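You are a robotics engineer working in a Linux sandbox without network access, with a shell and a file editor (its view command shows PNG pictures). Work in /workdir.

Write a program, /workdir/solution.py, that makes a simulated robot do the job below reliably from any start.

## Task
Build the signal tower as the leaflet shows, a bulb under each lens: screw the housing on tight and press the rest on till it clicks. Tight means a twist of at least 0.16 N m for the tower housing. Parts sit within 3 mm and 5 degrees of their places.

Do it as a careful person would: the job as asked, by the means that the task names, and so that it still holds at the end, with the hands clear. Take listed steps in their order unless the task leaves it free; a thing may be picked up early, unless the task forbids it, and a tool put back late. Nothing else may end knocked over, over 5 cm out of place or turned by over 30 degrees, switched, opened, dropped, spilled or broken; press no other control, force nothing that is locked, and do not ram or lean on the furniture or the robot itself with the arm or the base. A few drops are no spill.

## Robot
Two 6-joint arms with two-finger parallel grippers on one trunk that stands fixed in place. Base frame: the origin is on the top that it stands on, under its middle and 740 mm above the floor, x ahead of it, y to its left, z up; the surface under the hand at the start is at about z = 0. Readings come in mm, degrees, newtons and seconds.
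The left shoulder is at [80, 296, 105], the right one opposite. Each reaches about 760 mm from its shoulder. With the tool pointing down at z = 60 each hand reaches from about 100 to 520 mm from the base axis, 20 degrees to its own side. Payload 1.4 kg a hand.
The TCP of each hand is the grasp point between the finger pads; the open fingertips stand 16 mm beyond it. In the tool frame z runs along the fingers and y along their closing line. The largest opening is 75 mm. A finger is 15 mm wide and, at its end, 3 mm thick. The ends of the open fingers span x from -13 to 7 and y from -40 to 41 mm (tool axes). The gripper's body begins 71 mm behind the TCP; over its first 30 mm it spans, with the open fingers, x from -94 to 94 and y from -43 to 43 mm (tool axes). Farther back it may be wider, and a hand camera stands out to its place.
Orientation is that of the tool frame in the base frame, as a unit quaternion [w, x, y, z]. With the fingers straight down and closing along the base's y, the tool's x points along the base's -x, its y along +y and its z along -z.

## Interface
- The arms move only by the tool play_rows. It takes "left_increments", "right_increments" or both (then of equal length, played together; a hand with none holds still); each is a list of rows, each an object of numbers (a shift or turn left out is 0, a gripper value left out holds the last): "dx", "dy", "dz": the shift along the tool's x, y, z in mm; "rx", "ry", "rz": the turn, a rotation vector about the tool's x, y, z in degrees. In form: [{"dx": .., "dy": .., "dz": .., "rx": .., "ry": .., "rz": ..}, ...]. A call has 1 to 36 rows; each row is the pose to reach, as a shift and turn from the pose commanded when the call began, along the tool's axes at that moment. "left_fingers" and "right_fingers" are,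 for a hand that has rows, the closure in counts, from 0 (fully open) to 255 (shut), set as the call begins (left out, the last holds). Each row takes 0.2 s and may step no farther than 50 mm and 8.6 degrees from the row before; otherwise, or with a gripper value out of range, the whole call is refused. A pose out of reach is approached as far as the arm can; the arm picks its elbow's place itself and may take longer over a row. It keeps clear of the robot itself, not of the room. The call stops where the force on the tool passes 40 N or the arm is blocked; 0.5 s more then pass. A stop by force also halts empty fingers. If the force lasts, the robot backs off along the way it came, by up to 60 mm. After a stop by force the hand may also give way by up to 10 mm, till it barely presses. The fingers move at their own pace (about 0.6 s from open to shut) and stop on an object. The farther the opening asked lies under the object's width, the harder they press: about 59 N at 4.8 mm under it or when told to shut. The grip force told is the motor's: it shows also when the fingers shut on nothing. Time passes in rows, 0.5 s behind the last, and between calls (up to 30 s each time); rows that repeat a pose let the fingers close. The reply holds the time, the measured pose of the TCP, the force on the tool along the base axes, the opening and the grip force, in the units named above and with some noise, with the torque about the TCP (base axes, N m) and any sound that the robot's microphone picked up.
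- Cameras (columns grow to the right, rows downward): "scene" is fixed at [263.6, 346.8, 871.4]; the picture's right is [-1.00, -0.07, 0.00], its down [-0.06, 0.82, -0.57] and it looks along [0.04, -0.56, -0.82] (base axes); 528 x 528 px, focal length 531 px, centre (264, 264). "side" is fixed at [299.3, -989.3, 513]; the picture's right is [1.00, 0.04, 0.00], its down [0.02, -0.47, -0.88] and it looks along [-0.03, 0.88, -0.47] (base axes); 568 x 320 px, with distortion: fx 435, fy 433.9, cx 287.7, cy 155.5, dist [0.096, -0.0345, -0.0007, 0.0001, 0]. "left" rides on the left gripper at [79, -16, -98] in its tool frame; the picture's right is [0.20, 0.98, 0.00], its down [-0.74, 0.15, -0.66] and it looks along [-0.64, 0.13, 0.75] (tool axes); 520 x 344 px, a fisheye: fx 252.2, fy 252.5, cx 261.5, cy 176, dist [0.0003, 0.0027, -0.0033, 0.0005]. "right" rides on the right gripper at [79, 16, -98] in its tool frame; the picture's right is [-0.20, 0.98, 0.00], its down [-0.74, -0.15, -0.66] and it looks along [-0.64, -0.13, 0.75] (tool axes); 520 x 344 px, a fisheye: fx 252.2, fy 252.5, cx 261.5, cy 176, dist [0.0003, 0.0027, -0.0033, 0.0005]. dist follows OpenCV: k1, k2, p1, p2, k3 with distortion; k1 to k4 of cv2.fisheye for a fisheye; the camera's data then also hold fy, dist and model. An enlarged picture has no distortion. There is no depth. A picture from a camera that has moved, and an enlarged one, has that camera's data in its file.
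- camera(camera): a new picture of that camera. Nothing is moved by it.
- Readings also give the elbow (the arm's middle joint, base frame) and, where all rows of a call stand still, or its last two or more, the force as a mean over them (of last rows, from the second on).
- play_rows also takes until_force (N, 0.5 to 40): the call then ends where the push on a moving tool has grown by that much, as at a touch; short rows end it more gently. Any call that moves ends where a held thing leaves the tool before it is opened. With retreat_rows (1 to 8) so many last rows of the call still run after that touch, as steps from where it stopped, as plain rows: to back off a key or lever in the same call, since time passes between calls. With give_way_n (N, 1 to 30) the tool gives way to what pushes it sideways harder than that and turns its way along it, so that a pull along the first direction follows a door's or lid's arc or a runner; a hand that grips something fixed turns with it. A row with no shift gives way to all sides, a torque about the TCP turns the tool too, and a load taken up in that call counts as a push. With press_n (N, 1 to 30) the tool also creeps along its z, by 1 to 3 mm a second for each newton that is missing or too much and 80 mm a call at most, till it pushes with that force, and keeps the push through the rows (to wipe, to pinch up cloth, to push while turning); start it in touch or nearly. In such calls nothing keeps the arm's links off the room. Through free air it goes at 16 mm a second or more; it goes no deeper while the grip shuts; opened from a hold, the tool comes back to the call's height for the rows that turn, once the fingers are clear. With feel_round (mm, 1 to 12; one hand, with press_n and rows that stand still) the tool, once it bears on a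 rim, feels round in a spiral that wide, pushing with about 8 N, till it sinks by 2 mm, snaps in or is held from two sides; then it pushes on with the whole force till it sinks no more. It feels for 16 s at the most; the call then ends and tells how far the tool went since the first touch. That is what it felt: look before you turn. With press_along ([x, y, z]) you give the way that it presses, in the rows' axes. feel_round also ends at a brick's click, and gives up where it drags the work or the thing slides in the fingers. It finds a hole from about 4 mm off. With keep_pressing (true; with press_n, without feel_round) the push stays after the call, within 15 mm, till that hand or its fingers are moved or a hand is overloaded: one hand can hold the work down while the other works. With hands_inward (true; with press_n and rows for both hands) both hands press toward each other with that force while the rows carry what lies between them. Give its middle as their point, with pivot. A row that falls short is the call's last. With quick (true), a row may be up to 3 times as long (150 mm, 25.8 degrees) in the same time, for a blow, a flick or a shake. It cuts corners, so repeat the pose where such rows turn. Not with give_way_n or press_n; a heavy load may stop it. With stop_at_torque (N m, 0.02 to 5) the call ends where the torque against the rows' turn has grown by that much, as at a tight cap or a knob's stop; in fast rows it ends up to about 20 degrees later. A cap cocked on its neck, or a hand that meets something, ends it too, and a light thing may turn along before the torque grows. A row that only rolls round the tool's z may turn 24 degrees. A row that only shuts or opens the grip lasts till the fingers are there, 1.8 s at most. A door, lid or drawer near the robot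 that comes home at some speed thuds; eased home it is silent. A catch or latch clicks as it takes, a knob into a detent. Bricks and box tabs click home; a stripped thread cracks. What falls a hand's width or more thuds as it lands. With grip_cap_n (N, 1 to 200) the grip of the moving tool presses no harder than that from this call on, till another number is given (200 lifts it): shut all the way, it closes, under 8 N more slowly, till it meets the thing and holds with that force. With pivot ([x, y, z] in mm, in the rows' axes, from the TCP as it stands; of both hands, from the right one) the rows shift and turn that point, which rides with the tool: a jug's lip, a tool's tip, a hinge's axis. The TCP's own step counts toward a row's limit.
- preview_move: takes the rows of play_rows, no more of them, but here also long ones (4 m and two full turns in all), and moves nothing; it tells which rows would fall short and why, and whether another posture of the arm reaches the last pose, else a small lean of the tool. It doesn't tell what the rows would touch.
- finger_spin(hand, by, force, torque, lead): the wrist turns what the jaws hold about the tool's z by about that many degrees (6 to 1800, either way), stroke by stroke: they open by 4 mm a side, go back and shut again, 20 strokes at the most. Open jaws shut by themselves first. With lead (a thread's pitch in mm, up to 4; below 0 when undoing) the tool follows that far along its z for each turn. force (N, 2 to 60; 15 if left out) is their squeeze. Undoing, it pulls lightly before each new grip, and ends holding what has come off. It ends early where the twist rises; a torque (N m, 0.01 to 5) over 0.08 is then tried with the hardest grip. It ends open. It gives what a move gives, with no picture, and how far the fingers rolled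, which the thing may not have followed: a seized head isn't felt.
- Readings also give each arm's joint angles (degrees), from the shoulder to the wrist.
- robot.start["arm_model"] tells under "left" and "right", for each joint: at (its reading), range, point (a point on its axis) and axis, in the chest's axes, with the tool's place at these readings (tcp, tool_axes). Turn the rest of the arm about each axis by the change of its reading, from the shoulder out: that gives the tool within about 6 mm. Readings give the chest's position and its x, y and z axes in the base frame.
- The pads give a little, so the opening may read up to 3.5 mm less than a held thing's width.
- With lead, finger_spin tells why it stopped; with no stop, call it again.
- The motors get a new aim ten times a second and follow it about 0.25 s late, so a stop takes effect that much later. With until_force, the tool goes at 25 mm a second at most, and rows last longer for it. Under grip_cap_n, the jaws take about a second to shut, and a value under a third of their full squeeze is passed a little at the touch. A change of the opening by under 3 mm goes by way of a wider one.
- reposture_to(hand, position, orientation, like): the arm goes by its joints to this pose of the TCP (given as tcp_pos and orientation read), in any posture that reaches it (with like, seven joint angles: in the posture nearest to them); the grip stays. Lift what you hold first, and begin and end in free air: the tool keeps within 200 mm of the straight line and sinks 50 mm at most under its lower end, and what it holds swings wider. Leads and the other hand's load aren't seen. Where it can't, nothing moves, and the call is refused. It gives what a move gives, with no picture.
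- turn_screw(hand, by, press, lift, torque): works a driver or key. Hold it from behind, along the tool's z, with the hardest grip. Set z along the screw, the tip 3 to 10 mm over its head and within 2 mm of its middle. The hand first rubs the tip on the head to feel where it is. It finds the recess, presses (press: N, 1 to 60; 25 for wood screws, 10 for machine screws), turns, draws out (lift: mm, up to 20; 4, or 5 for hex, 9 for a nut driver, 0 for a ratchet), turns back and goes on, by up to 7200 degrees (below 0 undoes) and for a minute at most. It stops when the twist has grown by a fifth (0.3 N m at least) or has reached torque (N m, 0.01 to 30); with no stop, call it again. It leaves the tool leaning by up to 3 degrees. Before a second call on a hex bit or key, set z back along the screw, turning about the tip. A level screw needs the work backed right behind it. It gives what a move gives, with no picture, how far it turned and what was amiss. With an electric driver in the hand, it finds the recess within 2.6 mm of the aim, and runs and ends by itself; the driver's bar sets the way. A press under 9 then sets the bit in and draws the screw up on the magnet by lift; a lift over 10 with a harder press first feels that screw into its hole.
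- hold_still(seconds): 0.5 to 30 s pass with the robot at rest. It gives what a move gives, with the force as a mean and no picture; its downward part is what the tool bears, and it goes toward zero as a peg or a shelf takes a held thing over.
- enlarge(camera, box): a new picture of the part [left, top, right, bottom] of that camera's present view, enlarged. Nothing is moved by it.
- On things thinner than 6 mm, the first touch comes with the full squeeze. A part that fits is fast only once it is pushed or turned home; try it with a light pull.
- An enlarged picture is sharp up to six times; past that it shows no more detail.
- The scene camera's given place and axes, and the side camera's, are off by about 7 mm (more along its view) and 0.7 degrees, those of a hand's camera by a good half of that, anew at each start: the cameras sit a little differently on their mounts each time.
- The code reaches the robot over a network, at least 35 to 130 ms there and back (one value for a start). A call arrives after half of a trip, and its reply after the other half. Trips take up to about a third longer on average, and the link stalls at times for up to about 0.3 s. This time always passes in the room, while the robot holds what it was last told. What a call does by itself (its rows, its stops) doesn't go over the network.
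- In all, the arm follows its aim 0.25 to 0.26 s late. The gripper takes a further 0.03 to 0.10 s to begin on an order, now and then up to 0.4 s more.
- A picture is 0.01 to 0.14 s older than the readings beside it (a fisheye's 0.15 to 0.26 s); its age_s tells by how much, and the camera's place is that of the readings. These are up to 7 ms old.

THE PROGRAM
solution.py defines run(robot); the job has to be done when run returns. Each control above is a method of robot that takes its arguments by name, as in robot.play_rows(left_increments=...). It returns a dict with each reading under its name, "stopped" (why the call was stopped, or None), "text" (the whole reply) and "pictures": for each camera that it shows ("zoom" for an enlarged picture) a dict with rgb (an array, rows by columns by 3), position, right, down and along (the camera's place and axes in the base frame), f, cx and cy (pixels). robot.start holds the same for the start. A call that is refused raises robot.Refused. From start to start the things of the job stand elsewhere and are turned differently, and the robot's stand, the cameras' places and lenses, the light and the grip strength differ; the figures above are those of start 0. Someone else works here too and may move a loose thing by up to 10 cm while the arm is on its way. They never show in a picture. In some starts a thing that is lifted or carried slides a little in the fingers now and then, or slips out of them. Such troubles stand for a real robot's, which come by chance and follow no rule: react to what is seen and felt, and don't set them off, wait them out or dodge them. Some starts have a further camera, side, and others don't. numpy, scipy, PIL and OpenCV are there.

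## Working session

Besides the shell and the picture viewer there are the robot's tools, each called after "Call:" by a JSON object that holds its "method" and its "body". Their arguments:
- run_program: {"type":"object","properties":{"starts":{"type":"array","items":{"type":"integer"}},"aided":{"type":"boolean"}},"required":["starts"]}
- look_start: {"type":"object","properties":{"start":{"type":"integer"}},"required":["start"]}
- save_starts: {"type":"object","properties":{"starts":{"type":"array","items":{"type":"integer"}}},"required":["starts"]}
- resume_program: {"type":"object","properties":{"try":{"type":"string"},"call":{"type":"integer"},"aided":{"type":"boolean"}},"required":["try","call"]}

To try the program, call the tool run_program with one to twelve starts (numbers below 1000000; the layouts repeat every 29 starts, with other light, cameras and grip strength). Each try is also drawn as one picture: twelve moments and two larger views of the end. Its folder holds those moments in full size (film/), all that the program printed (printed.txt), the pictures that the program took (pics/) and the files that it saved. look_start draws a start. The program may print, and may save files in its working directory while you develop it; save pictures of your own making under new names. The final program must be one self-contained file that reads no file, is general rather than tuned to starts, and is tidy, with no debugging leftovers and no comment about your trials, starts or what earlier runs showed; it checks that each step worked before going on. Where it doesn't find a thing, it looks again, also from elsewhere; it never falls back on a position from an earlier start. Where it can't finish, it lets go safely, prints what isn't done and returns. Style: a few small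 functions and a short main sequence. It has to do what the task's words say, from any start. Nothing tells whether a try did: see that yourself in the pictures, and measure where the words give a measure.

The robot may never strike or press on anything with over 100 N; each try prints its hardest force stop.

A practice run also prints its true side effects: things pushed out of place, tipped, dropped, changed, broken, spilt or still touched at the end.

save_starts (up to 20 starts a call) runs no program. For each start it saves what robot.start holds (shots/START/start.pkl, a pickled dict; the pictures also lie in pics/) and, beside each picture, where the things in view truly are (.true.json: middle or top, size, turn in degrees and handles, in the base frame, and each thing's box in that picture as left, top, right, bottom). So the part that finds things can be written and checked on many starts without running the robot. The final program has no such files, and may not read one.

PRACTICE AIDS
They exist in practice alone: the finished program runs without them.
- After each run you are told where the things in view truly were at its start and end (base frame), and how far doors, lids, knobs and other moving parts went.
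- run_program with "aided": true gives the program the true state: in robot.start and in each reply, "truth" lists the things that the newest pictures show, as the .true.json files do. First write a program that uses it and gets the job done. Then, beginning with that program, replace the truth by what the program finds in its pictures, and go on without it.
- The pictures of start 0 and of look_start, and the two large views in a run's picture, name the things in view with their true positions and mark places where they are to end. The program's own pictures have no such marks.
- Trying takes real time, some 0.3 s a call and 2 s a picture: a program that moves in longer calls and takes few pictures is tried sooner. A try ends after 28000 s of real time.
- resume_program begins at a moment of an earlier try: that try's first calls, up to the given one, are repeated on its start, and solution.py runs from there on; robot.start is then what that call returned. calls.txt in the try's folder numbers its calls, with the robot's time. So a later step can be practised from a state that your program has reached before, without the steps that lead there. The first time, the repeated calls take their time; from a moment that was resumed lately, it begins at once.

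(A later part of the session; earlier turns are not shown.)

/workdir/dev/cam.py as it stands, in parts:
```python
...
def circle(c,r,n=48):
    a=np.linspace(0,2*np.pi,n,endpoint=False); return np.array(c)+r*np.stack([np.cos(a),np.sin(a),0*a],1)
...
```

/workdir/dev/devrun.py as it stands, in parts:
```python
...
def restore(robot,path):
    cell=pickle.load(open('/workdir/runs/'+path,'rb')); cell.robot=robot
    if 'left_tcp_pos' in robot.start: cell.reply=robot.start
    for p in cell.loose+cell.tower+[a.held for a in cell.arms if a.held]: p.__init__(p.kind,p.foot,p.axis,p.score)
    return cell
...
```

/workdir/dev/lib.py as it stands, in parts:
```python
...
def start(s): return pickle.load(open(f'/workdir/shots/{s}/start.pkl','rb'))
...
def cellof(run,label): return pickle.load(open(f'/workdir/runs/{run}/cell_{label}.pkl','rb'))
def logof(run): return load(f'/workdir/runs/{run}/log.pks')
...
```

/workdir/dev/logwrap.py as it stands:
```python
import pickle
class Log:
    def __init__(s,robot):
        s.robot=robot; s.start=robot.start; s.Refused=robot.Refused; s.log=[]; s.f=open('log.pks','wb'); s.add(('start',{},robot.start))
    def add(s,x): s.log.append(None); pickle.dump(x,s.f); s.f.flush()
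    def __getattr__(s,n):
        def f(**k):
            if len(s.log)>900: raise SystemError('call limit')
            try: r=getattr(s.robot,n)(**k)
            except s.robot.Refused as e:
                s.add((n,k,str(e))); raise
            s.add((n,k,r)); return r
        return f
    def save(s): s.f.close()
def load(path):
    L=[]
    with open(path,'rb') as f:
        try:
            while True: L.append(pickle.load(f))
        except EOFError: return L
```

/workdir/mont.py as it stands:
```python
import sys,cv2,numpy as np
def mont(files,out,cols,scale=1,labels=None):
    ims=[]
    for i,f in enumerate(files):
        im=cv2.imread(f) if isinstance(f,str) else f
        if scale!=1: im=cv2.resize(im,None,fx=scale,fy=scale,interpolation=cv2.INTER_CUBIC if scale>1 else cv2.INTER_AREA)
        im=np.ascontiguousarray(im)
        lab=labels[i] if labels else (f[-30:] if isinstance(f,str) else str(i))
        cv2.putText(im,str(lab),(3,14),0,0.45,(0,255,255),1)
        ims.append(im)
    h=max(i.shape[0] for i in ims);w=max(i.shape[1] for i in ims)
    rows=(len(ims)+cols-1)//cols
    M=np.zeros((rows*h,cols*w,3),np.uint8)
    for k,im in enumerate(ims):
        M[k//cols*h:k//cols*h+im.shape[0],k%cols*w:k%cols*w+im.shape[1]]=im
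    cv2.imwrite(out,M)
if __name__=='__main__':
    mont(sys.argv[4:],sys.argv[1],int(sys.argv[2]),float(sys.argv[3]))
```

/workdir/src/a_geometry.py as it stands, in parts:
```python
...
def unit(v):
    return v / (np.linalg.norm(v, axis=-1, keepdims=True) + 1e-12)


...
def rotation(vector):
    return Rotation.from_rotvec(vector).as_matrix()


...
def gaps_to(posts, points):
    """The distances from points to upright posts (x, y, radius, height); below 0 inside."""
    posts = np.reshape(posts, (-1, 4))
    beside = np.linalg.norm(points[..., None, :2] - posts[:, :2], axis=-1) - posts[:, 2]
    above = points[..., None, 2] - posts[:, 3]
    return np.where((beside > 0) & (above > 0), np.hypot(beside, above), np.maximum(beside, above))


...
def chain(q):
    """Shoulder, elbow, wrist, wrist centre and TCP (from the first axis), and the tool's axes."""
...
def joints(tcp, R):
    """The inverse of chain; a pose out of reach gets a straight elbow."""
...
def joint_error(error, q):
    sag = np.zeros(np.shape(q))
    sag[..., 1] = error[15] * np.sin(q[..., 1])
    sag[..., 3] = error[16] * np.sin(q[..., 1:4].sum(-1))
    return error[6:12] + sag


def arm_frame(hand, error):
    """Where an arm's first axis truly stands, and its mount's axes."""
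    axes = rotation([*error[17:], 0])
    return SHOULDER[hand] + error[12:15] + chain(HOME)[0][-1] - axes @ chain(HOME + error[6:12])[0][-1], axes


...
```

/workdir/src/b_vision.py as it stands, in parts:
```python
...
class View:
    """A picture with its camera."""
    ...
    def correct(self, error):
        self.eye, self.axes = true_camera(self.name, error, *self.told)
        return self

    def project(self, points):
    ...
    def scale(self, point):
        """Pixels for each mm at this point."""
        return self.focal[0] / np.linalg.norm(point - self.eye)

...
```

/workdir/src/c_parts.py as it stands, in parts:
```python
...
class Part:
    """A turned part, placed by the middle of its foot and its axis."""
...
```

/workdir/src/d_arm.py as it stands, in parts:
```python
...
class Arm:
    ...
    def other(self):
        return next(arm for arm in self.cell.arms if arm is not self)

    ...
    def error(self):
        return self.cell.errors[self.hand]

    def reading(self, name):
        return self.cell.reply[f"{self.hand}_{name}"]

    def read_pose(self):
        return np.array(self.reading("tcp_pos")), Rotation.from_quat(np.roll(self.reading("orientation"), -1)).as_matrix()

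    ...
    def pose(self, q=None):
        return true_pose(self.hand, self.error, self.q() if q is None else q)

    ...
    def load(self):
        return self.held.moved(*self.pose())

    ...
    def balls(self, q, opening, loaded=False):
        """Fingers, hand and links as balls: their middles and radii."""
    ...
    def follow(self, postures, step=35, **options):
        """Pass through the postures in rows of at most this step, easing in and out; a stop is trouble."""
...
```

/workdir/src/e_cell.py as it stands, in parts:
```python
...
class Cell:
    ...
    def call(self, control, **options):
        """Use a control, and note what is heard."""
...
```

View /workdir/v/a.png

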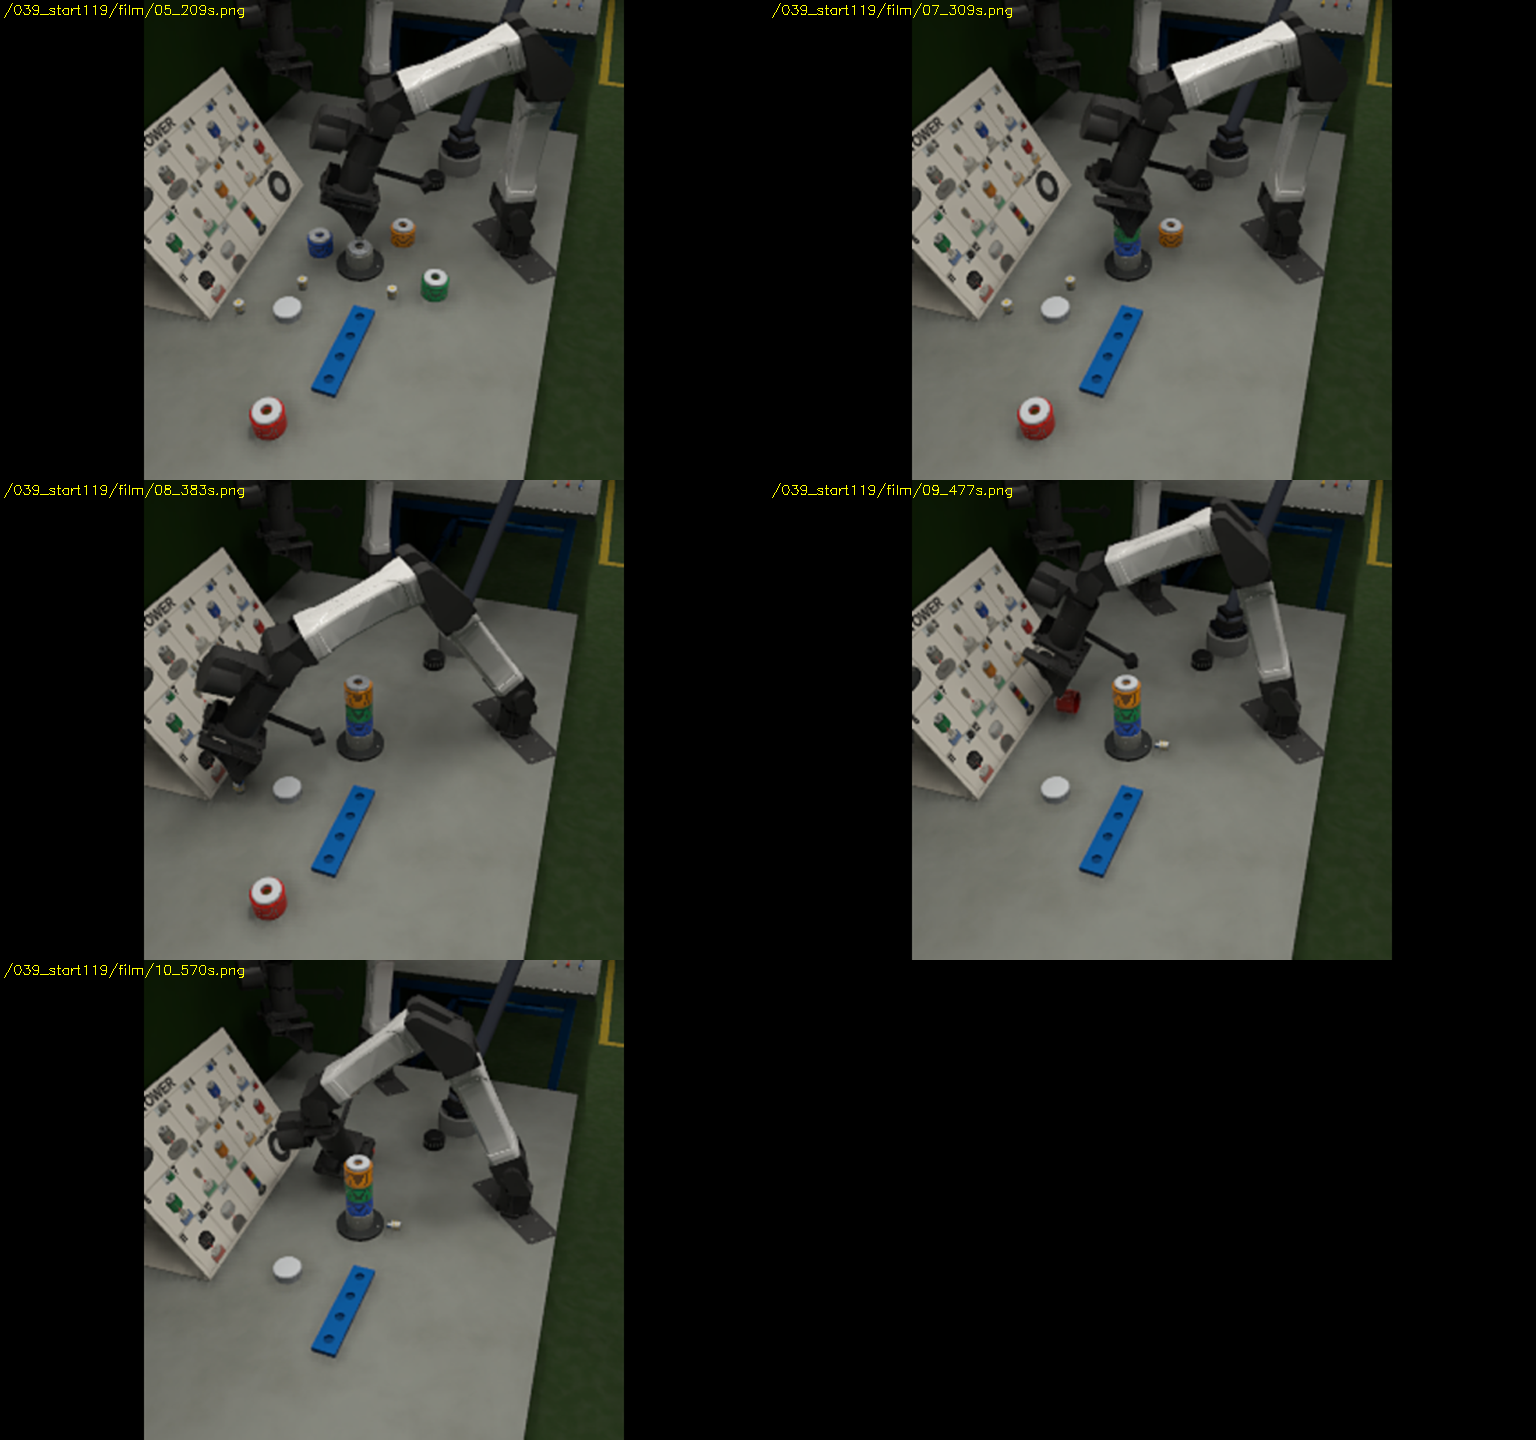

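```bash
cd /workdir; python3 mont.py v/a.png 4 0.7 runs/039_start{112,113,114,117,118,119,122,124}/film/05_* ; python3 - <<'E'
import sys; sys.path.insert(0,'dev')
from lib import *
for s in (112,117,119,124):
    r=load(f'runs/039_start{s}/log.pks')[0][2] if 0 else pickle.load(open(f'runs/039_start{s}/log.pks','rb'))[2]
    R=Rotation.from_quat(np.roll(r['left_orientation'],-1)).as_matrix(); p=r['pictures']['left']
    print(s,(np.array(p['position'])-r['left_tcp_pos'])@R, np.array(p['along'])@R, list(r['pictures']), r['pictures']['scene']['position'])
E
```

```text
112 [ 79.39 -16.15 -97.69] [-0.64  0.13  0.75] ['scene', 'right', 'left', 'side'] [ 401.7 1128.   716.4]
117 [ 77.8  -15.72 -98.15] [-0.64  0.13  0.75] ['scene', 'right', 'left', 'side'] [ -95.8 -237.4  847.7]
119 [ 78.3  -17.12 -97.82] [-0.64  0.13  0.75] ['scene', 'right', 'left', 'side'] [655.2 924.6 729.9]
124 [ 78.26 -16.6  -97.87] [-0.65  0.13  0.75] ['scene', 'right', 'left', 'side'] [599.5 942.5 894.5]
```

View /workdir/v/a.png

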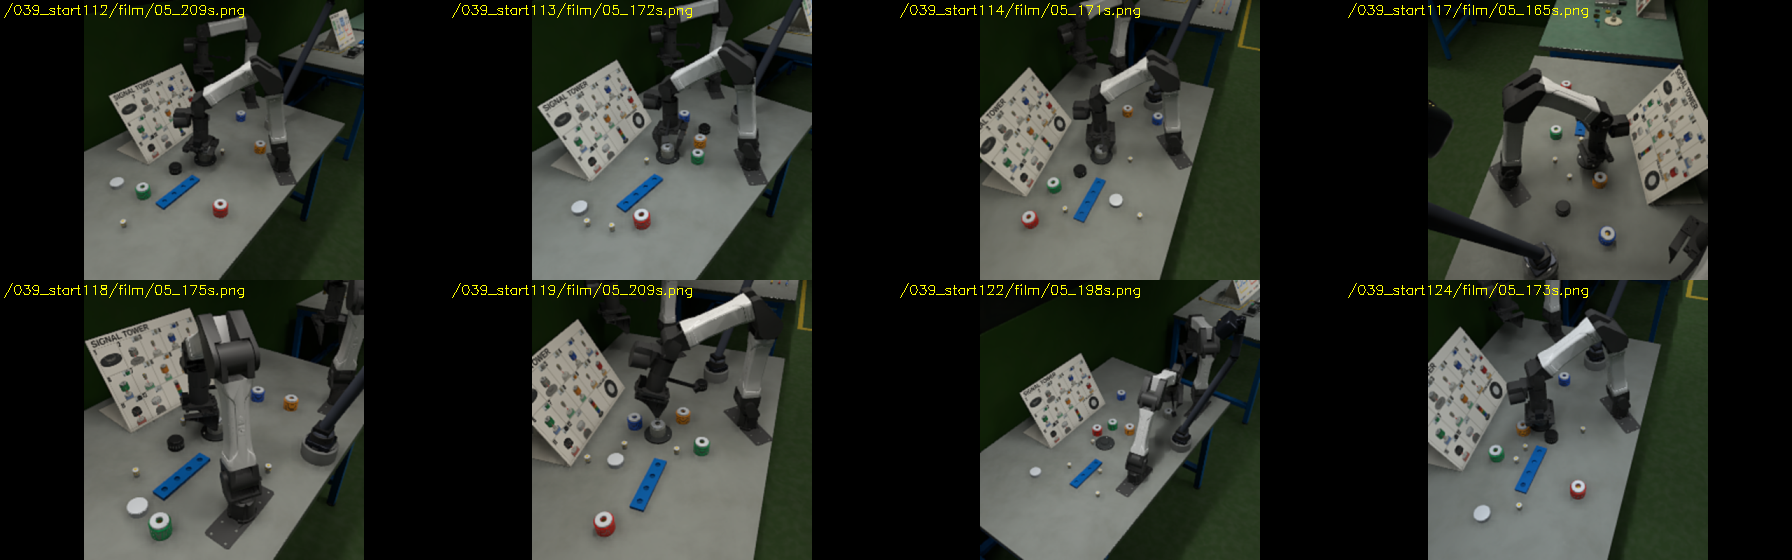

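```bash
cd /workdir/dev && python3 - <<'E'
from lib import *
L=logof('039_start119'); cell=cellof('039_start119','08'); arm=cell.arms[0]
v=View('scene',L[0][2]['pictures']['scene']).correct(cell.errors['scene'])
ims=[]
for f,t in (('08_383s',383),('09_477s',477)):
    im=cv2.imread(f'../runs/039_start119/film/{f}.png'); print(im.shape, v.size)
    i=min((i for i,(n,k,r) in enumerate(L) if n=='play_rows'),key=lambda i:abs(L[i][2]['t']-t)); cell.reply=L[i][2]; print(i,L[i][2]['t'])
    x0=(im.shape[1]-im.shape[0]*v.size[0]//v.size[1])//2
    im=im[:,x0:im.shape[1]-x0]; sc=800/v.size[1]; im=cv2.resize(im,(int(v.size[0]*sc),800),interpolation=cv2.INTER_CUBIC)
    m,r=arm.balls(arm.q(),arm.reading('opening'))
    for p,rr in zip(m,r):
        u=v.project(p)*sc; cv2.circle(im,(int(u[0]),int(u[1])),int(rr*v.scale(p)*sc),(0,255,255),1)
    ims.append(im)
cv2.imwrite('../v/a.png',np.hstack(ims))
E
```

```text
(400, 640, 3) [528 528]
169 383.0
(400, 640, 3) [528 528]
211 475.1
```

View /workdir/v/a.png

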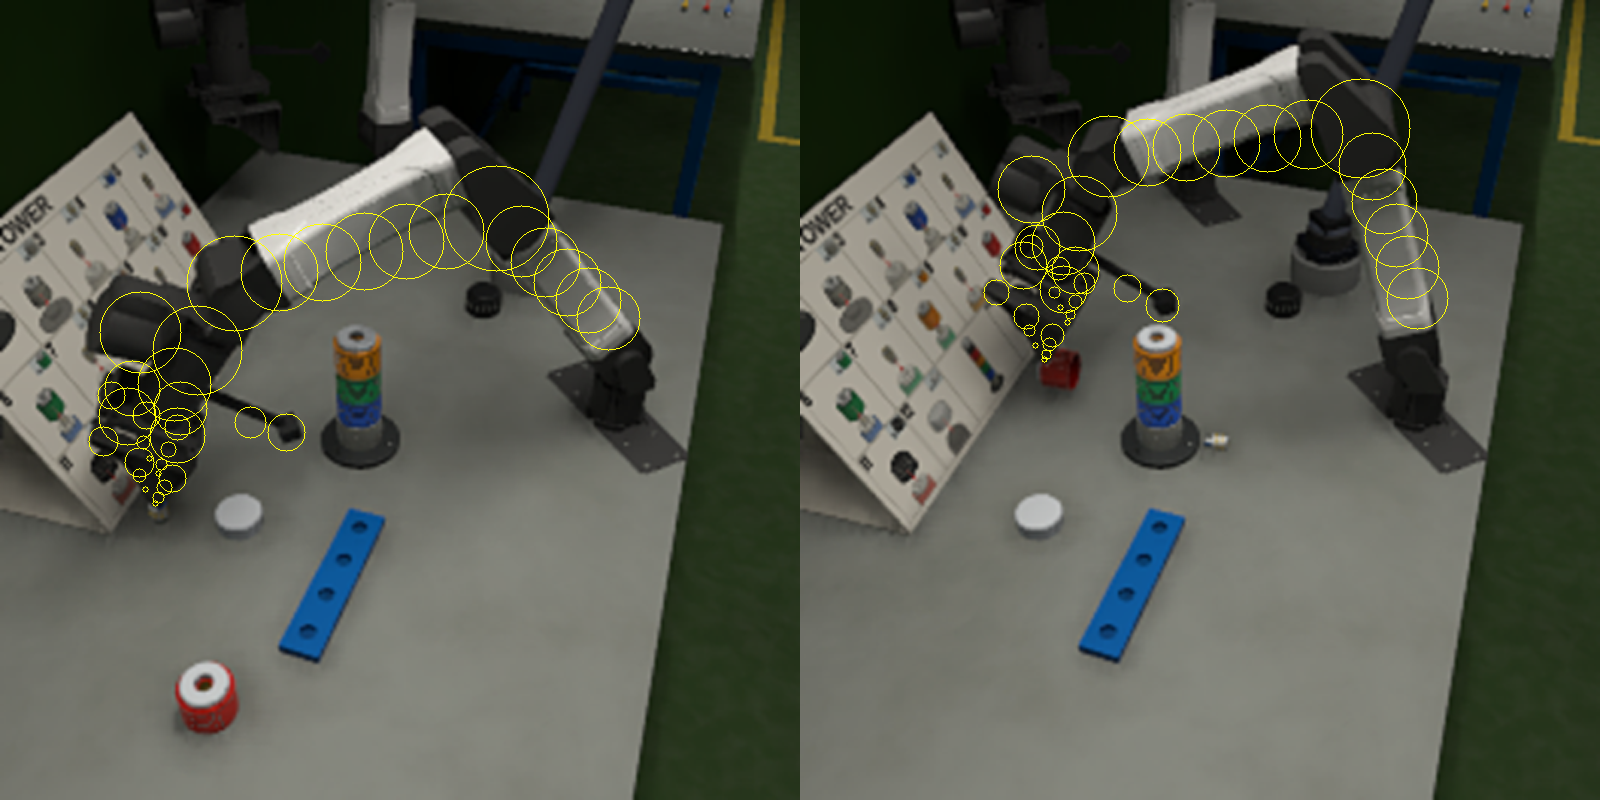

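```bash
cd /workdir/dev && python3 - <<'E'
from lib import *
for s,lab,hand,rng in ((116,'08','left',range(216,227)),(122,'00','right',range(21,29))):
    L=logof(f'039_start{s}'); cell=cellof(f'039_start{s}',lab); arm=[a for a in cell.arms if a.hand==hand][0]
    cell.reply=[r for n,k,r in L[:rng[0]] if n=='play_rows'][-1]
    for i in rng:
        n,k,r=L[i]
        if n!='play_rows': continue
        rows=k.get(hand+'_increments'); t0,R0=arm.read_pose(); cell.reply=r
        if not rows: continue
        row=rows[-1]; t=t0+R0@[row.get(a,0) for a in('dx','dy','dz')]; R=R0@rotation(np.radians([row.get(a,0) for a in('rx','ry','rz')]))
        print(s,i,len(rows),r['t'],'miss',(arm.read_pose()[0]-t).round(),'goal q',np.degrees(joints(t-SHOULDER[hand],R)).round(),'q',r[hand+'_joint angles'],r[hand+'_force'],[l[:200] for l in r['text'].split('\n') if l.strip() and not l.startswith(('left_','right_','chest','t:','left joints allow','right joints allow'))])
    del L
for s in (112,113,114,115,116,117,118,119,120,122,124,126):
    L=logof(f'039_start{s}')
    print(s,Counter(l for n,k,r in L[1:] if not isinstance(r,str) for l in r['text'].split('\n') if l.startswith('heard')), 'min elbow',min(min(r['left_joint angles'][3],r['right_joint angles'][3]) for n,k,r in L if n=='play_rows'))
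    del L
E
cat > /workdir/solution.py <<'E'
import sys; sys.path.insert(0,'/workdir/dev')
import pickle
def run(robot):
    f=open('/workdir/runs/039_start119/log.pks','rb')
    for i in range(203): n,k,r=pickle.load(f)
    rows=k['left_increments']
    print(robot.start['left_joint angles'])
    print(robot.preview_move(left_increments=rows)['text'][:900])
    r=robot.play_rows(left_increments=rows[:8]); print(r['t'],r['left_joint angles'],r['left_tcp_pos'],r['left_force'])
    r=robot.hold_still(seconds=1); print(r['t'],r['left_joint angles'],r['left_tcp_pos'],r['left_force'])
E
```

```text
116 217 32 518.4 miss [ 1. -1.  1.] goal q [-77.  45.  40.  67. -27.  49.] q [76.6, 45.4, 0.0, 53.3, 53.4, 63.1, -48.7] [0.0, 1.1, -0.8] []
116 219 9 522.0 miss [ 1. -1. -1.] goal q [-77.  45.  39.  68. -27.  49.] q [76.7, 46.2, 0.0, 51.8, 54.6, 62.5, -49.0] [-1.2, 1.5, 0.1] []
116 220 8 523.2 miss [ 2.  2. 21.] goal q [-77.  45.  48.  59. -27.  49.] q [76.7, 45.9, 0.0, 55.9, 51.5, 62.5, -49.0] [1.2, -2.2, 0.2] ["left hand out of reach, approached as far as the arm can: row 3 (row 3: the arm would meet the robot's body; short by 5.0 mm and 0.0 degrees)"]
116 221 13 526.3 miss [-1. -0.  3.] goal q [-77.  48.  28.  77. -28.  49.] q [76.7, 46.7, 0.0, 43.6, 62.1, 62.4, -49.3] [-0.6, 1.9, -0.7] []
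116 222 21 535.3 miss [-1.  2. -0.] goal q [-76.  35.  60.  46. -28.  37.] q [76.0, 35.0, 0.0, 74.4, 32.7, 62.2, -36.5] [0.4, -0.6, 1.0] []
116 224 3 537.6 miss [ 0. -0.  0.] goal q [-76.  35.  60.  47. -28.  37.] q [76.0, 35.4, 0.0, 73.6, 32.8, 62.2, -37.0] [0.8, 0.8, 0.4] []
116 225 8 538.7 miss [ 1.  0. 27.] goal q [-76.  37.  66.  39. -28.  37.] q [76.0, 35.8, 0.0, 75.7, 30.3, 62.2, -36.9] [0.0, 0.0, 0.8] ["left hand out of reach, approached as far as the arm can: row 3 (row 3: the arm would meet the robot's body; short by 7.0 mm and 0.0 degrees)"]
116 226 7 540.7 miss [ 0. -1. -5.] goal q [-76.  35.  53.  54. -28.  37.] q [75.8, 35.3, 0.0, 67.3, 39.3, 62.2, -37.1] [-0.2, 0.1, -0.9] []
122 23 27 114.2 miss [-1. -1.  0.] goal q [  8.   9.  63.  77.  16. -22.] q [7.8, 9.1, 0.0, 77.1, 63.6, 74.4, -20.8] [-1.1, -0.1, -0.9] []
122 24 27 120.3 miss [-3. -5. -0.] goal q [ 74.  51.  38.  62.  34. -47.] q [74.1, 48.7, 0.0, 55.2, 46.9, 56.7, -47.0] [-0.2, -0.7, 0.5] []
122 26 5 123.5 miss [ 1.  0. -4.] goal q [ 74.  44.  46.  59.  35. -46.] q [73.9, 44.9, 0.0, 59.9, 45.4, 55.4, -46.4] [0.4, 2.5, 0.6] []
122 27 3 124.8 miss [1. 2. 1.] goal q [ 74.  44.  46.  59.  35. -46.] q [74.0, 44.9, 0.0, 59.1, 45.8, 55.3, -46.4] [-0.1, 0.1, -1.0] []
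122 28 8 126.2 miss [-0. -1. 20.] goal q [ 74.  45.  52.  52.  35. -46.] q [74.0, 44.4, 0.0, 63.2, 42.0, 55.4, -45.8] [1.3, 2.6, 0.3] ["right hand out of reach, approached as far as the arm can: row 4 (row 4: the arm would meet the robot's body; short by 11.0 mm and 0.0 degrees)"]
112 Counter({'heard: snap': 10}) min elbow 46.8
113 Counter({'heard: snap': 10}) min elbow 47.2
114 Counter({'heard: snap': 10}) min elbow 47.1
115 Counter({'heard: snap': 10}) min elbow 66.1
116 Counter({'heard: snap': 10}) min elbow 43.6
117 Counter({'heard: snap': 10}) min elbow 45.1
118 Counter({'heard: snap': 10}) min elbow 57.5
119 Counter({'heard: snap': 9, 'heard: pop': 1, 'heard: thud': 1, 'heard: pop, pop, pop': 1, 'heard: snap, snap, snap, snap': 1}) min elbow 16.2
120 Counter({'heard: snap': 10}) min elbow 58.8
122 Counter({'heard: snap': 10}) min elbow 44.8
124 Counter({'heard: snap': 10, 'heard: thud': 1}) min elbow 48.1
126 Counter({'heard: snap': 10}) min elbow 72.8
```

Call:
{"method": "resume_program", "body": {"try": "039_start119", "call": 200}}

```text
start 119: the program ran to its end; ended at 450 s after 3 calls; force stops 0; side effects: tower red is still touched; picture: runs/040_start119/film.png
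truly, at the start (base frame, mm): tower housing middle [216.0, -110.0, 21.0], turned -135.0 degrees; led bulb middle [474.0, 225.0, 13.0], turned 151.0 degrees; lens middle [406.0, 139.0, 21.0], turned 32.0 degrees; led bulb middle [289.0, 263.0, 13.0], turned -171.0 degrees; lens middle [262.0, 338.0, 21.0], turned 11.0 degrees; led bulb middle [592.0, 231.0, 13.0], turned 53.0 degrees; lens middle [246.0, 183.0, 21.0], turned 139.0 degrees; led bulb middle [338.0, 317.0, 13.0], turned -150.0 degrees; lens middle [611.0, 466.0, 21.0], turned -111.0 degrees; buzzer middle [93.0, 42.0, 16.0], turned 90.0 degrees; tower cap middle [518.0, 271.0, 10.0], turned -58.0 degrees; leaflet middle [576.0, 10.0, 133.0], turned -132.0 degrees
truly, at the end (base frame, mm): tower housing middle [354.0, 212.0, 29.0], turned -78.0 degrees; led bulb middle [354.0, 212.0, 124.0], turned 172.0 degrees; lens middle [354.0, 212.0, 63.0], turned 51.0 degrees; led bulb middle [354.0, 212.0, 56.0], turned -151.0 degrees; lens middle [354.0, 212.0, 97.0], turned -38.0 degrees; led bulb middle [354.0, 212.0, 158.0], turned 63.0 degrees; lens middle [354.0, 212.0, 131.0], turned 129.0 degrees; led bulb middle [354.0, 212.0, 90.0], turned -160.0 degrees; lens middle [560.0, 319.0, 180.0], turned -126.0 degrees; buzzer middle [93.0, 42.0, 16.0], turned 90.0 degrees; tower cap middle [518.0, 271.0, 10.0], turned -58.0 degrees; leaflet middle [576.0, 10.0, 133.0], turned -132.0 degrees
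[-15.8, 67.4, 0.0, 17.0, 67.2, 91.0, 2.3]
every row is in reach
448.1 [-2.1, 35.7, 0.0, 38.8, 61.9, 90.0, 0.9] [587.4, 318.8, 237.9] [-2.3, -0.1, -2.5]
449.6 [-2.2, 36.1, 0.0, 38.7, 62.8, 90.0, 0.9] [585.4, 318.9, 233.6] [-3.9, 0.1, -1.9]
```

View /workdir/runs/040_start119/film.png

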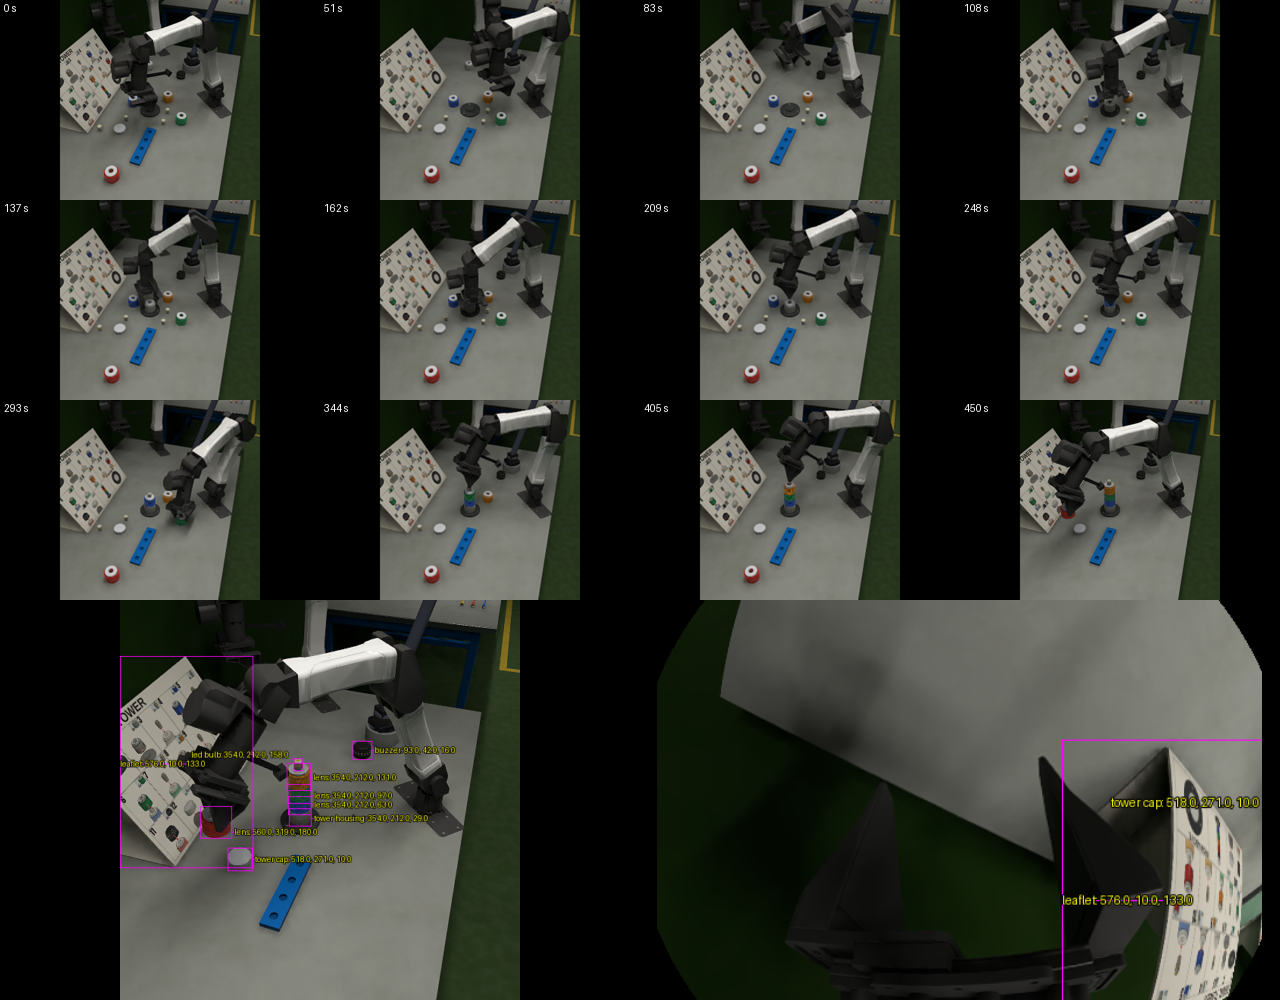

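```bash
cd /workdir && ls runs/040_start119 runs/040_start119/film && ls runs/039_start119 | grep -E "fit_(20[0-9]|21[0-3])" | head -20
```

```text
runs/040_start119:
calls.txt
film
film.png
printed.txt
solution.py

runs/040_start119/film:
00_0s.png
01_51s.png
02_83s.png
03_108s.png
04_137s.png
05_162s.png
06_209s.png
07_248s.png
08_293s.png
09_344s.png
10_405s.png
11_450s.png
fit_201_072.jpg
fit_206_073.jpg
fit_206_074.jpg
fit_206_075.jpg
fit_206_076.jpg
fit_206_077.jpg
fit_212_078.jpg
```

```bash
cd /workdir/dev && python3 - <<'E'
from lib import *
f=open('/workdir/runs/039_start119/log.pks','rb'); L=[]
for i in range(213):
    n,k,r=pickle.load(f)
    if i not in (0,191,196,201,206,212) and not isinstance(r,str): r.pop('pictures',None)
    L.append((n,k,r))
cell=cellof('039_start119','08'); arm=cell.arms[0]
print(np.degrees(arm.error[6:12]),arm.error[12:])
v=View('scene',L[0][2]['pictures']['scene']).correct(cell.errors['scene'])
im=cv2.imread('../runs/040_start119/film/11_450s.png'); x0=120
im=cv2.resize(im[:,x0:-x0],(800,800),interpolation=cv2.INTER_CUBIC); sc=800/528
q=np.radians([2.2,36.1,38.7-13.8,62.8+13.8,0,-.9]); print(chain(q)[0][-1]+SHOULDER['left'])
q=q+joint_error(arm.error,q); print(arm.pose(q)[0])
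m,r=arm.balls(q,49)
for p,rr in zip(m,r):
    u=v.project(p)*sc; cv2.circle(im,(int(u[0]),int(u[1])),int(rr*v.scale(p)*sc),(0,255,255),1)
ims=[im[100:600,:700]]
ims+= [cv2.resize(cv2.imread(f'../runs/039_start119/{n}'),(500,500)) for n in ('fit_201_072.jpg','fit_206_073.jpg')]
cv2.imwrite('../v/a.png',np.hstack(ims))
E
```

```text
[ 0.02  0.12 -0.23 -6.13  1.09 -0.99] [-1.44  0.37  0.    0.    0.01  0.01 -0.01]
[585.33 319.49 233.58]
[577.32 319.89 251.84]
```

View /workdir/v/a.png

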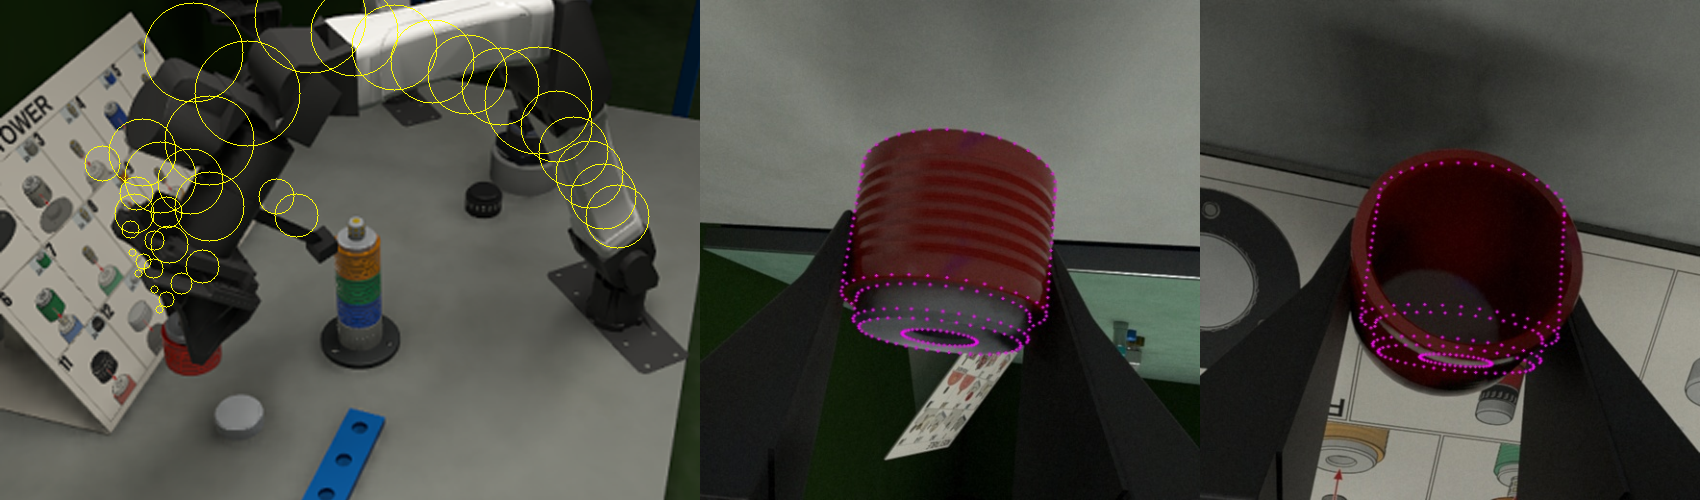

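```bash
cd /workdir && cat > solution.py <<'E'
import sys; sys.path.insert(0,'/workdir/dev')
import devrun as D
from devrun import *
def run(robot):
    robot=D.ROBOT[0]=Log(robot); cell=restore(robot,'039_start119/cell_08.pkl'); arm=cell.arms[0]
    arm.held=Part('red',[13.03,-0.62,25.66],unit(np.array([-.57,0,-.82])))
    def tell(n):
        r=cell.call('camera',camera='scene'); m=arm.load().middle
        T=min((t for t in r['truth'] if t['name']=='lens'),key=lambda t:np.linalg.norm(t['centre']-m))
        print(n,'t',cell.reply['t'],'q',np.degrees(arm.q())[:4].round(),'true-believed',(T['centre']-m).round(),'F',arm.reading('force'))
    def go(q,step=35):
        try: arm.follow(np.vstack([arm.q(),np.radians(q)]),step)
        except Trouble as e: print(e)
    tell('start')
    go([16,50,25,70,0,0]); tell('bent25')
    cell.act('hold_still',seconds=3); tell('held')
    go([16,30,50,60,0,0]); tell('bent50')
    go([16,20,70,55,0,0]); tell('bent70')
    for b in (20,14,8,2):
        go([16,60-b/2,b,75-b/2,0,0]); tell(f'out{b}')
        go([16,30,50,60,0,0]); tell('back')
E
```

```text
(no output)
```

Call:
{"method": "resume_program", "body": {"try": "039_start119", "call": 200, "aided": true}}

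```text
start 119: the program ran to its end; ended at 485 s after 25 calls; force stops 0; side effects: tower red is still touched; picture: runs/041_start119/film.png
truly, at the start (base frame, mm): tower housing middle [216.0, -110.0, 21.0], turned -135.0 degrees; led bulb middle [474.0, 225.0, 13.0], turned 151.0 degrees; lens middle [406.0, 139.0, 21.0], turned 32.0 degrees; led bulb middle [289.0, 263.0, 13.0], turned -171.0 degrees; lens middle [262.0, 338.0, 21.0], turned 11.0 degrees; led bulb middle [592.0, 231.0, 13.0], turned 53.0 degrees; lens middle [246.0, 183.0, 21.0], turned 139.0 degrees; led bulb middle [338.0, 317.0, 13.0], turned -150.0 degrees; lens middle [611.0, 466.0, 21.0], turned -111.0 degrees; buzzer middle [93.0, 42.0, 16.0], turned 90.0 degrees; tower cap middle [518.0, 271.0, 10.0], turned -58.0 degrees; leaflet middle [576.0, 10.0, 133.0], turned -132.0 degrees
truly, at the end (base frame, mm): tower housing middle [354.0, 212.0, 29.0], turned -78.0 degrees; lens middle [354.0, 212.0, 63.0], turned 51.0 degrees; lens middle [354.0, 212.0, 97.0], turned -38.0 degrees; led bulb middle [354.0, 212.0, 158.0], turned 63.0 degrees; lens middle [354.0, 212.0, 131.0], turned 129.0 degrees; lens middle [498.0, 430.0, 97.0], turned -114.0 degrees; buzzer middle [93.0, 42.0, 16.0], turned 90.0 degrees; tower cap middle [518.0, 271.0, 10.0], turned -58.0 degrees; leaflet middle [576.0, 10.0, 133.0], turned -132.0 degrees
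start t 445.9 q [16. 67.  4. 75.] true-believed [ 1. -0. 25.] F [1.9, 0.8, -1.1]
bent25 t 449.3 q [16. 49. 27. 68.] true-believed [-36. -12. -56.] F [-2.3, -1.1, -1.8]
held t 452.9 q [16. 49. 27. 68.] true-believed [-3. -2. -3.] F [-3.7, -1.5, -2.1]
bent50 t 455.1 q [16. 31. 49. 62.] true-believed [ 1.  0. -2.] F [-0.6, 0.5, -1.8]
bent70 t 457.3 q [16. 20. 70. 55.] true-believed [ 0. -1. -1.] F [1.4, 1.2, 0.2]
out20 t 461.5 q [16. 50. 19. 66.] true-believed [-6. -1. -6.] F [3.0, 0.6, -0.2]
back t 463.9 q [16. 30. 50. 59.] true-believed [ -8.  -4. -19.] F [0.7, 0.9, -1.1]
out14 t 467.7 q [16. 53. 13. 69.] true-believed [-4. -1.  9.] F [2.0, 1.3, 0.8]
back t 470.3 q [16. 30. 51. 58.] true-believed [-27.  -8. -50.] F [-1.8, -0.8, -2.4]
out8 t 474.3 q [16. 56.  8. 72.] true-believed [ 4.  1. 48.] F [1.2, 1.1, 0.3]
back t 477.1 q [16. 29. 51. 58.] true-believed [-34. -10. -68.] F [-2.7, -0.7, -2.1]
the left arm was stopped: stopped in row 18 (left hand): the arm was blocked; the commanded pose is now the measured one
out2 t 481.8 q [16. 58.  5. 74.] true-believed [ 5.  2. 56.] F [1.1, 0.7, -0.5]
back t 484.6 q [16. 29. 51. 59.] true-believed [-43. -12. -71.] F [-3.2, -0.6, -2.2]
```

```bash
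cd /workdir && python3 - <<'E'
s=open('solution.py').read()
s=s[:s.index("    tell('start')")]+'''    def wait(n,sec=.5):
        for i in range(n): cell.act('hold_still',seconds=sec); tell(' hold')
    tell('start'); wait(3)
    go([16,30,50,60,0,0]); tell('back'); wait(5)
    go([16,53,14,68,0,0]); tell('out14'); wait(3)
    go([16,30,50,60,0,0],6); tell('back slow'); wait(1,3)
    go([16,53,14,68,0,0],6); tell('out14 slow'); wait(1,3)
    go([16,30,50,60,0,0]); tell('back'); wait(1,3)
    for b in (24,30):
        go([16,60-b/2,b,75-b/2,0,0]); tell(f'out{b}')
        go([16,10,80,55,0,0]); tell('back')
'''
open('solution.py','w').write(s)
E
```

```text
(no output)
```

Call:
{"method": "resume_program", "body": {"try": "039_start119", "call": 200, "aided": true}}

```text
start 119: the program ran to its end; ended at 503 s after 47 calls; force stops 0; side effects: tower red is still touched; picture: runs/042_start119/film.png
truly, at the start (base frame, mm): tower housing middle [216.0, -110.0, 21.0], turned -135.0 degrees; led bulb middle [474.0, 225.0, 13.0], turned 151.0 degrees; lens middle [406.0, 139.0, 21.0], turned 32.0 degrees; led bulb middle [289.0, 263.0, 13.0], turned -171.0 degrees; lens middle [262.0, 338.0, 21.0], turned 11.0 degrees; led bulb middle [592.0, 231.0, 13.0], turned 53.0 degrees; lens middle [246.0, 183.0, 21.0], turned 139.0 degrees; led bulb middle [338.0, 317.0, 13.0], turned -150.0 degrees; lens middle [611.0, 466.0, 21.0], turned -111.0 degrees; buzzer middle [93.0, 42.0, 16.0], turned 90.0 degrees; tower cap middle [518.0, 271.0, 10.0], turned -58.0 degrees; leaflet middle [576.0, 10.0, 133.0], turned -132.0 degrees
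truly, at the end (base frame, mm): tower housing middle [354.0, 212.0, 29.0], turned -78.0 degrees; lens middle [354.0, 212.0, 63.0], turned 51.0 degrees; lens middle [354.0, 212.0, 97.0], turned -38.0 degrees; led bulb middle [354.0, 212.0, 158.0], turned 63.0 degrees; lens middle [354.0, 212.0, 131.0], turned 129.0 degrees; lens middle [443.0, 413.0, 137.0], turned -114.0 degrees; buzzer middle [93.0, 42.0, 16.0], turned 90.0 degrees; tower cap middle [518.0, 271.0, 10.0], turned -58.0 degrees; leaflet middle [576.0, 10.0, 133.0], turned -132.0 degrees
start t 445.9 q [16. 67.  4. 75.] true-believed [ 1. -0. 25.] F [1.9, 0.8, -1.1]
 hold t 447.0 q [16. 67.  4. 75.] true-believed [-20.  -6. -10.] F [1.9, 0.3, -1.2]
 hold t 448.1 q [16. 67.  5. 74.] true-believed [-21.  -7. -10.] F [1.4, 0.5, -0.1]
 hold t 449.2 q [16. 67.  5. 74.] true-believed [-21.  -7. -10.] F [-0.7, 1.4, -0.9]
the left arm was stopped: stopped in row 11 (left hand): the arm was blocked; the commanded pose is now the measured one
back t 452.5 q [16. 29. 51. 57.] true-believed [ -67.  -21. -114.] F [-2.1, -1.5, -1.7]
 hold t 453.6 q [16. 29. 51. 57.] true-believed [-51. -16. -88.] F [-1.8, -1.2, -1.8]
 hold t 454.7 q [16. 29. 51. 57.] true-believed [-25.  -8. -49.] F [-2.9, -1.5, -1.1]
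 hold t 455.8 q [16. 29. 52. 57.] true-believed [-3. -1. -9.] F [-3.6, -1.4, -1.3]
 hold t 456.9 q [16. 29. 51. 57.] true-believed [ 0. -1. -1.] F [-1.6, 0.5, -1.6]
 hold t 457.9 q [16. 29. 51. 57.] true-believed [ 0. -1. -1.] F [-2.7, -0.7, -1.2]
out14 t 461.8 q [16. 55. 10. 71.] true-believed [ 5.  2. 44.] F [2.3, 0.1, 0.0]
 hold t 462.8 q [16. 55. 10. 71.] true-believed [-10.  -3.   0.] F [2.7, 1.0, 0.2]
 hold t 463.9 q [16. 55. 11. 71.] true-believed [-15.  -4. -12.] F [1.5, 0.4, 1.0]
 hold t 465.0 q [16. 55. 11. 71.] true-believed [-15.  -4. -12.] F [2.7, 0.7, 0.3]
back slow t 469.2 q [16. 29. 52. 58.] true-believed [-17.  -5. -34.] F [-0.3, 0.1, -1.3]
 hold t 472.8 q [16. 29. 52. 58.] true-believed [ 0.  1. -2.] F [-0.6, -0.6, -1.0]
out14 slow t 478.2 q [16. 55.  9. 71.] true-believed [-2. -0. 26.] F [0.3, 1.3, 0.0]
 hold t 481.8 q [16. 55.  9. 71.] true-believed [-18.  -5. -13.] F [2.0, 0.6, -0.2]
the left arm was stopped: stopped in row 11 (left hand): the arm was blocked; the commanded pose is now the measured one
back t 485.1 q [16. 29. 51. 57.] true-believed [-48. -15. -83.] F [-1.3, -1.3, -0.9]
 hold t 488.7 q [16. 29. 50. 58.] true-believed [ 0. -0. -1.] F [-1.4, -1.5, -1.4]
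out24 t 492.3 q [16. 49. 22. 65.] true-believed [-4. -1. -4.] F [1.3, 1.2, 0.7]
back t 495.5 q [16. 10. 82. 53.] true-believed [ 0. -0. -1.] F [0.6, 0.3, -1.0]
out30 t 499.7 q [16. 45. 28. 61.] true-believed [-2.  0. -3.] F [0.8, 0.3, 0.5]
back t 502.7 q [16. 10. 80. 54.] true-believed [ 1.  0. -0.] F [1.8, 0.5, 1.0]
```

```bash
cd /workdir/dev && python3 - <<'E'
from lib import *
def replies(s,n):
    f=open(f'/workdir/runs/039_start{s}/log.pks','rb'); L=[]
    for i in range(n):
        a,k,r=pickle.load(f); r.pop('pictures',None); L.append((a,k,r))
    return L
for s,lab,hand,ii in ((116,'08','left',(220,225)),(122,'00','right',(28,33,34,35,36))):
    L=replies(s,max(ii)+1); cell=cellof(f'039_start{s}',lab); arm=[a for a in cell.arms if a.hand==hand][0]
    print(s,np.degrees(arm.error[6:12]),arm_frame(hand,arm.error)[0]-SHOULDER[hand])
    for i in ii:
        if L[i][0]!='play_rows': continue
        cell.reply=L[i][2]; q=arm.q(); m,r=arm.balls(q,arm.reading('opening'))
        t,R=arm.read_pose(); qr=joints(t-SHOULDER[hand],R); e=cell.errors[hand]; cell.errors[hand]=0*e; mr,_=arm.balls(qr,arm.reading('opening')); cell.errors[hand]=e
        for nm,mm in (('true',m),('read',mr)):
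            gf=gaps_to(FEET,mm[:-13]).min(-1)-r[:-13]; gs=gaps_to(STAND,mm).min(-1)-r
            o,sz=arm.other.balls(arm.other.q(),75); go=(np.linalg.norm(mm[:,None]-o,axis=-1)-sz).min(1)-r
            print(i,nm,arm.pose()[0].round(),'feet',gf.min().round(),gf.argmin(),mm[gf.argmin()].round(),'stand',gs.min().round(),gs.argmin(),mm[gs.argmin()].round(),'other',go.min().round(),go.argmin())
E
```

```text
116 [-0.05  0.33  0.24  4.02 -1.08 -1.95] [18.9   3.85 -6.21]
220 true [ 150. -217.   58.] feet 25.0 7 [ 166. -277.  146.] stand 101.0 26 [124.  99. 282.] other 52.0 15
220 read [ 150. -217.   58.] feet 14.0 12 [  99. -221.  103.] stand 89.0 26 [108.  96. 289.] other 36.0 15
225 true [ 149. -217.   62.] feet 27.0 12 [ 110. -206.   95.] stand 114.0 30 [139.  46. 299.] other 53.0 15
225 read [ 149. -217.   62.] feet 11.0 10 [  99. -226.   90.] stand 102.0 30 [124.  44. 307.] other 39.0 15
122 [ 0.46 -0.02  0.06  2.57 -0.16 -0.56] [10.69 -3.3  -0.87]
28 true [149. 232.  63.] feet 25.0 4 [112. 213.  96.] stand 110.0 26 [ 125. -108.  295.] other 59.0 7
28 read [149. 232.  63.] feet 16.0 4 [107. 224.  97.] stand 100.0 26 [ 116. -104.  294.] other 48.0 7
33 true [151. 232.  41.] feet 23.0 15 [166. 286. 133.] stand 104.0 26 [135. -86. 268.] other 63.0 15
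33 read [151. 232.  41.] feet 18.0 20 [162. 254. 148.] stand 94.0 26 [126. -82. 268.] other 57.0 15
34 true [152. 234.  41.] feet 24.0 15 [167. 287. 133.] stand 104.0 26 [135. -85. 268.] other 64.0 15
34 read [152. 234.  41.] feet 19.0 20 [163. 254. 148.] stand 94.0 26 [127. -82. 267.] other 58.0 15
36 true [151. 235.  38.] feet 23.0 15 [166. 287. 131.] stand 103.0 26 [135. -86. 268.] other 63.0 15
36 read [151. 235.  38.] feet 18.0 20 [162. 255. 145.] stand 94.0 26 [126. -82. 268.] other 57.0 15
```

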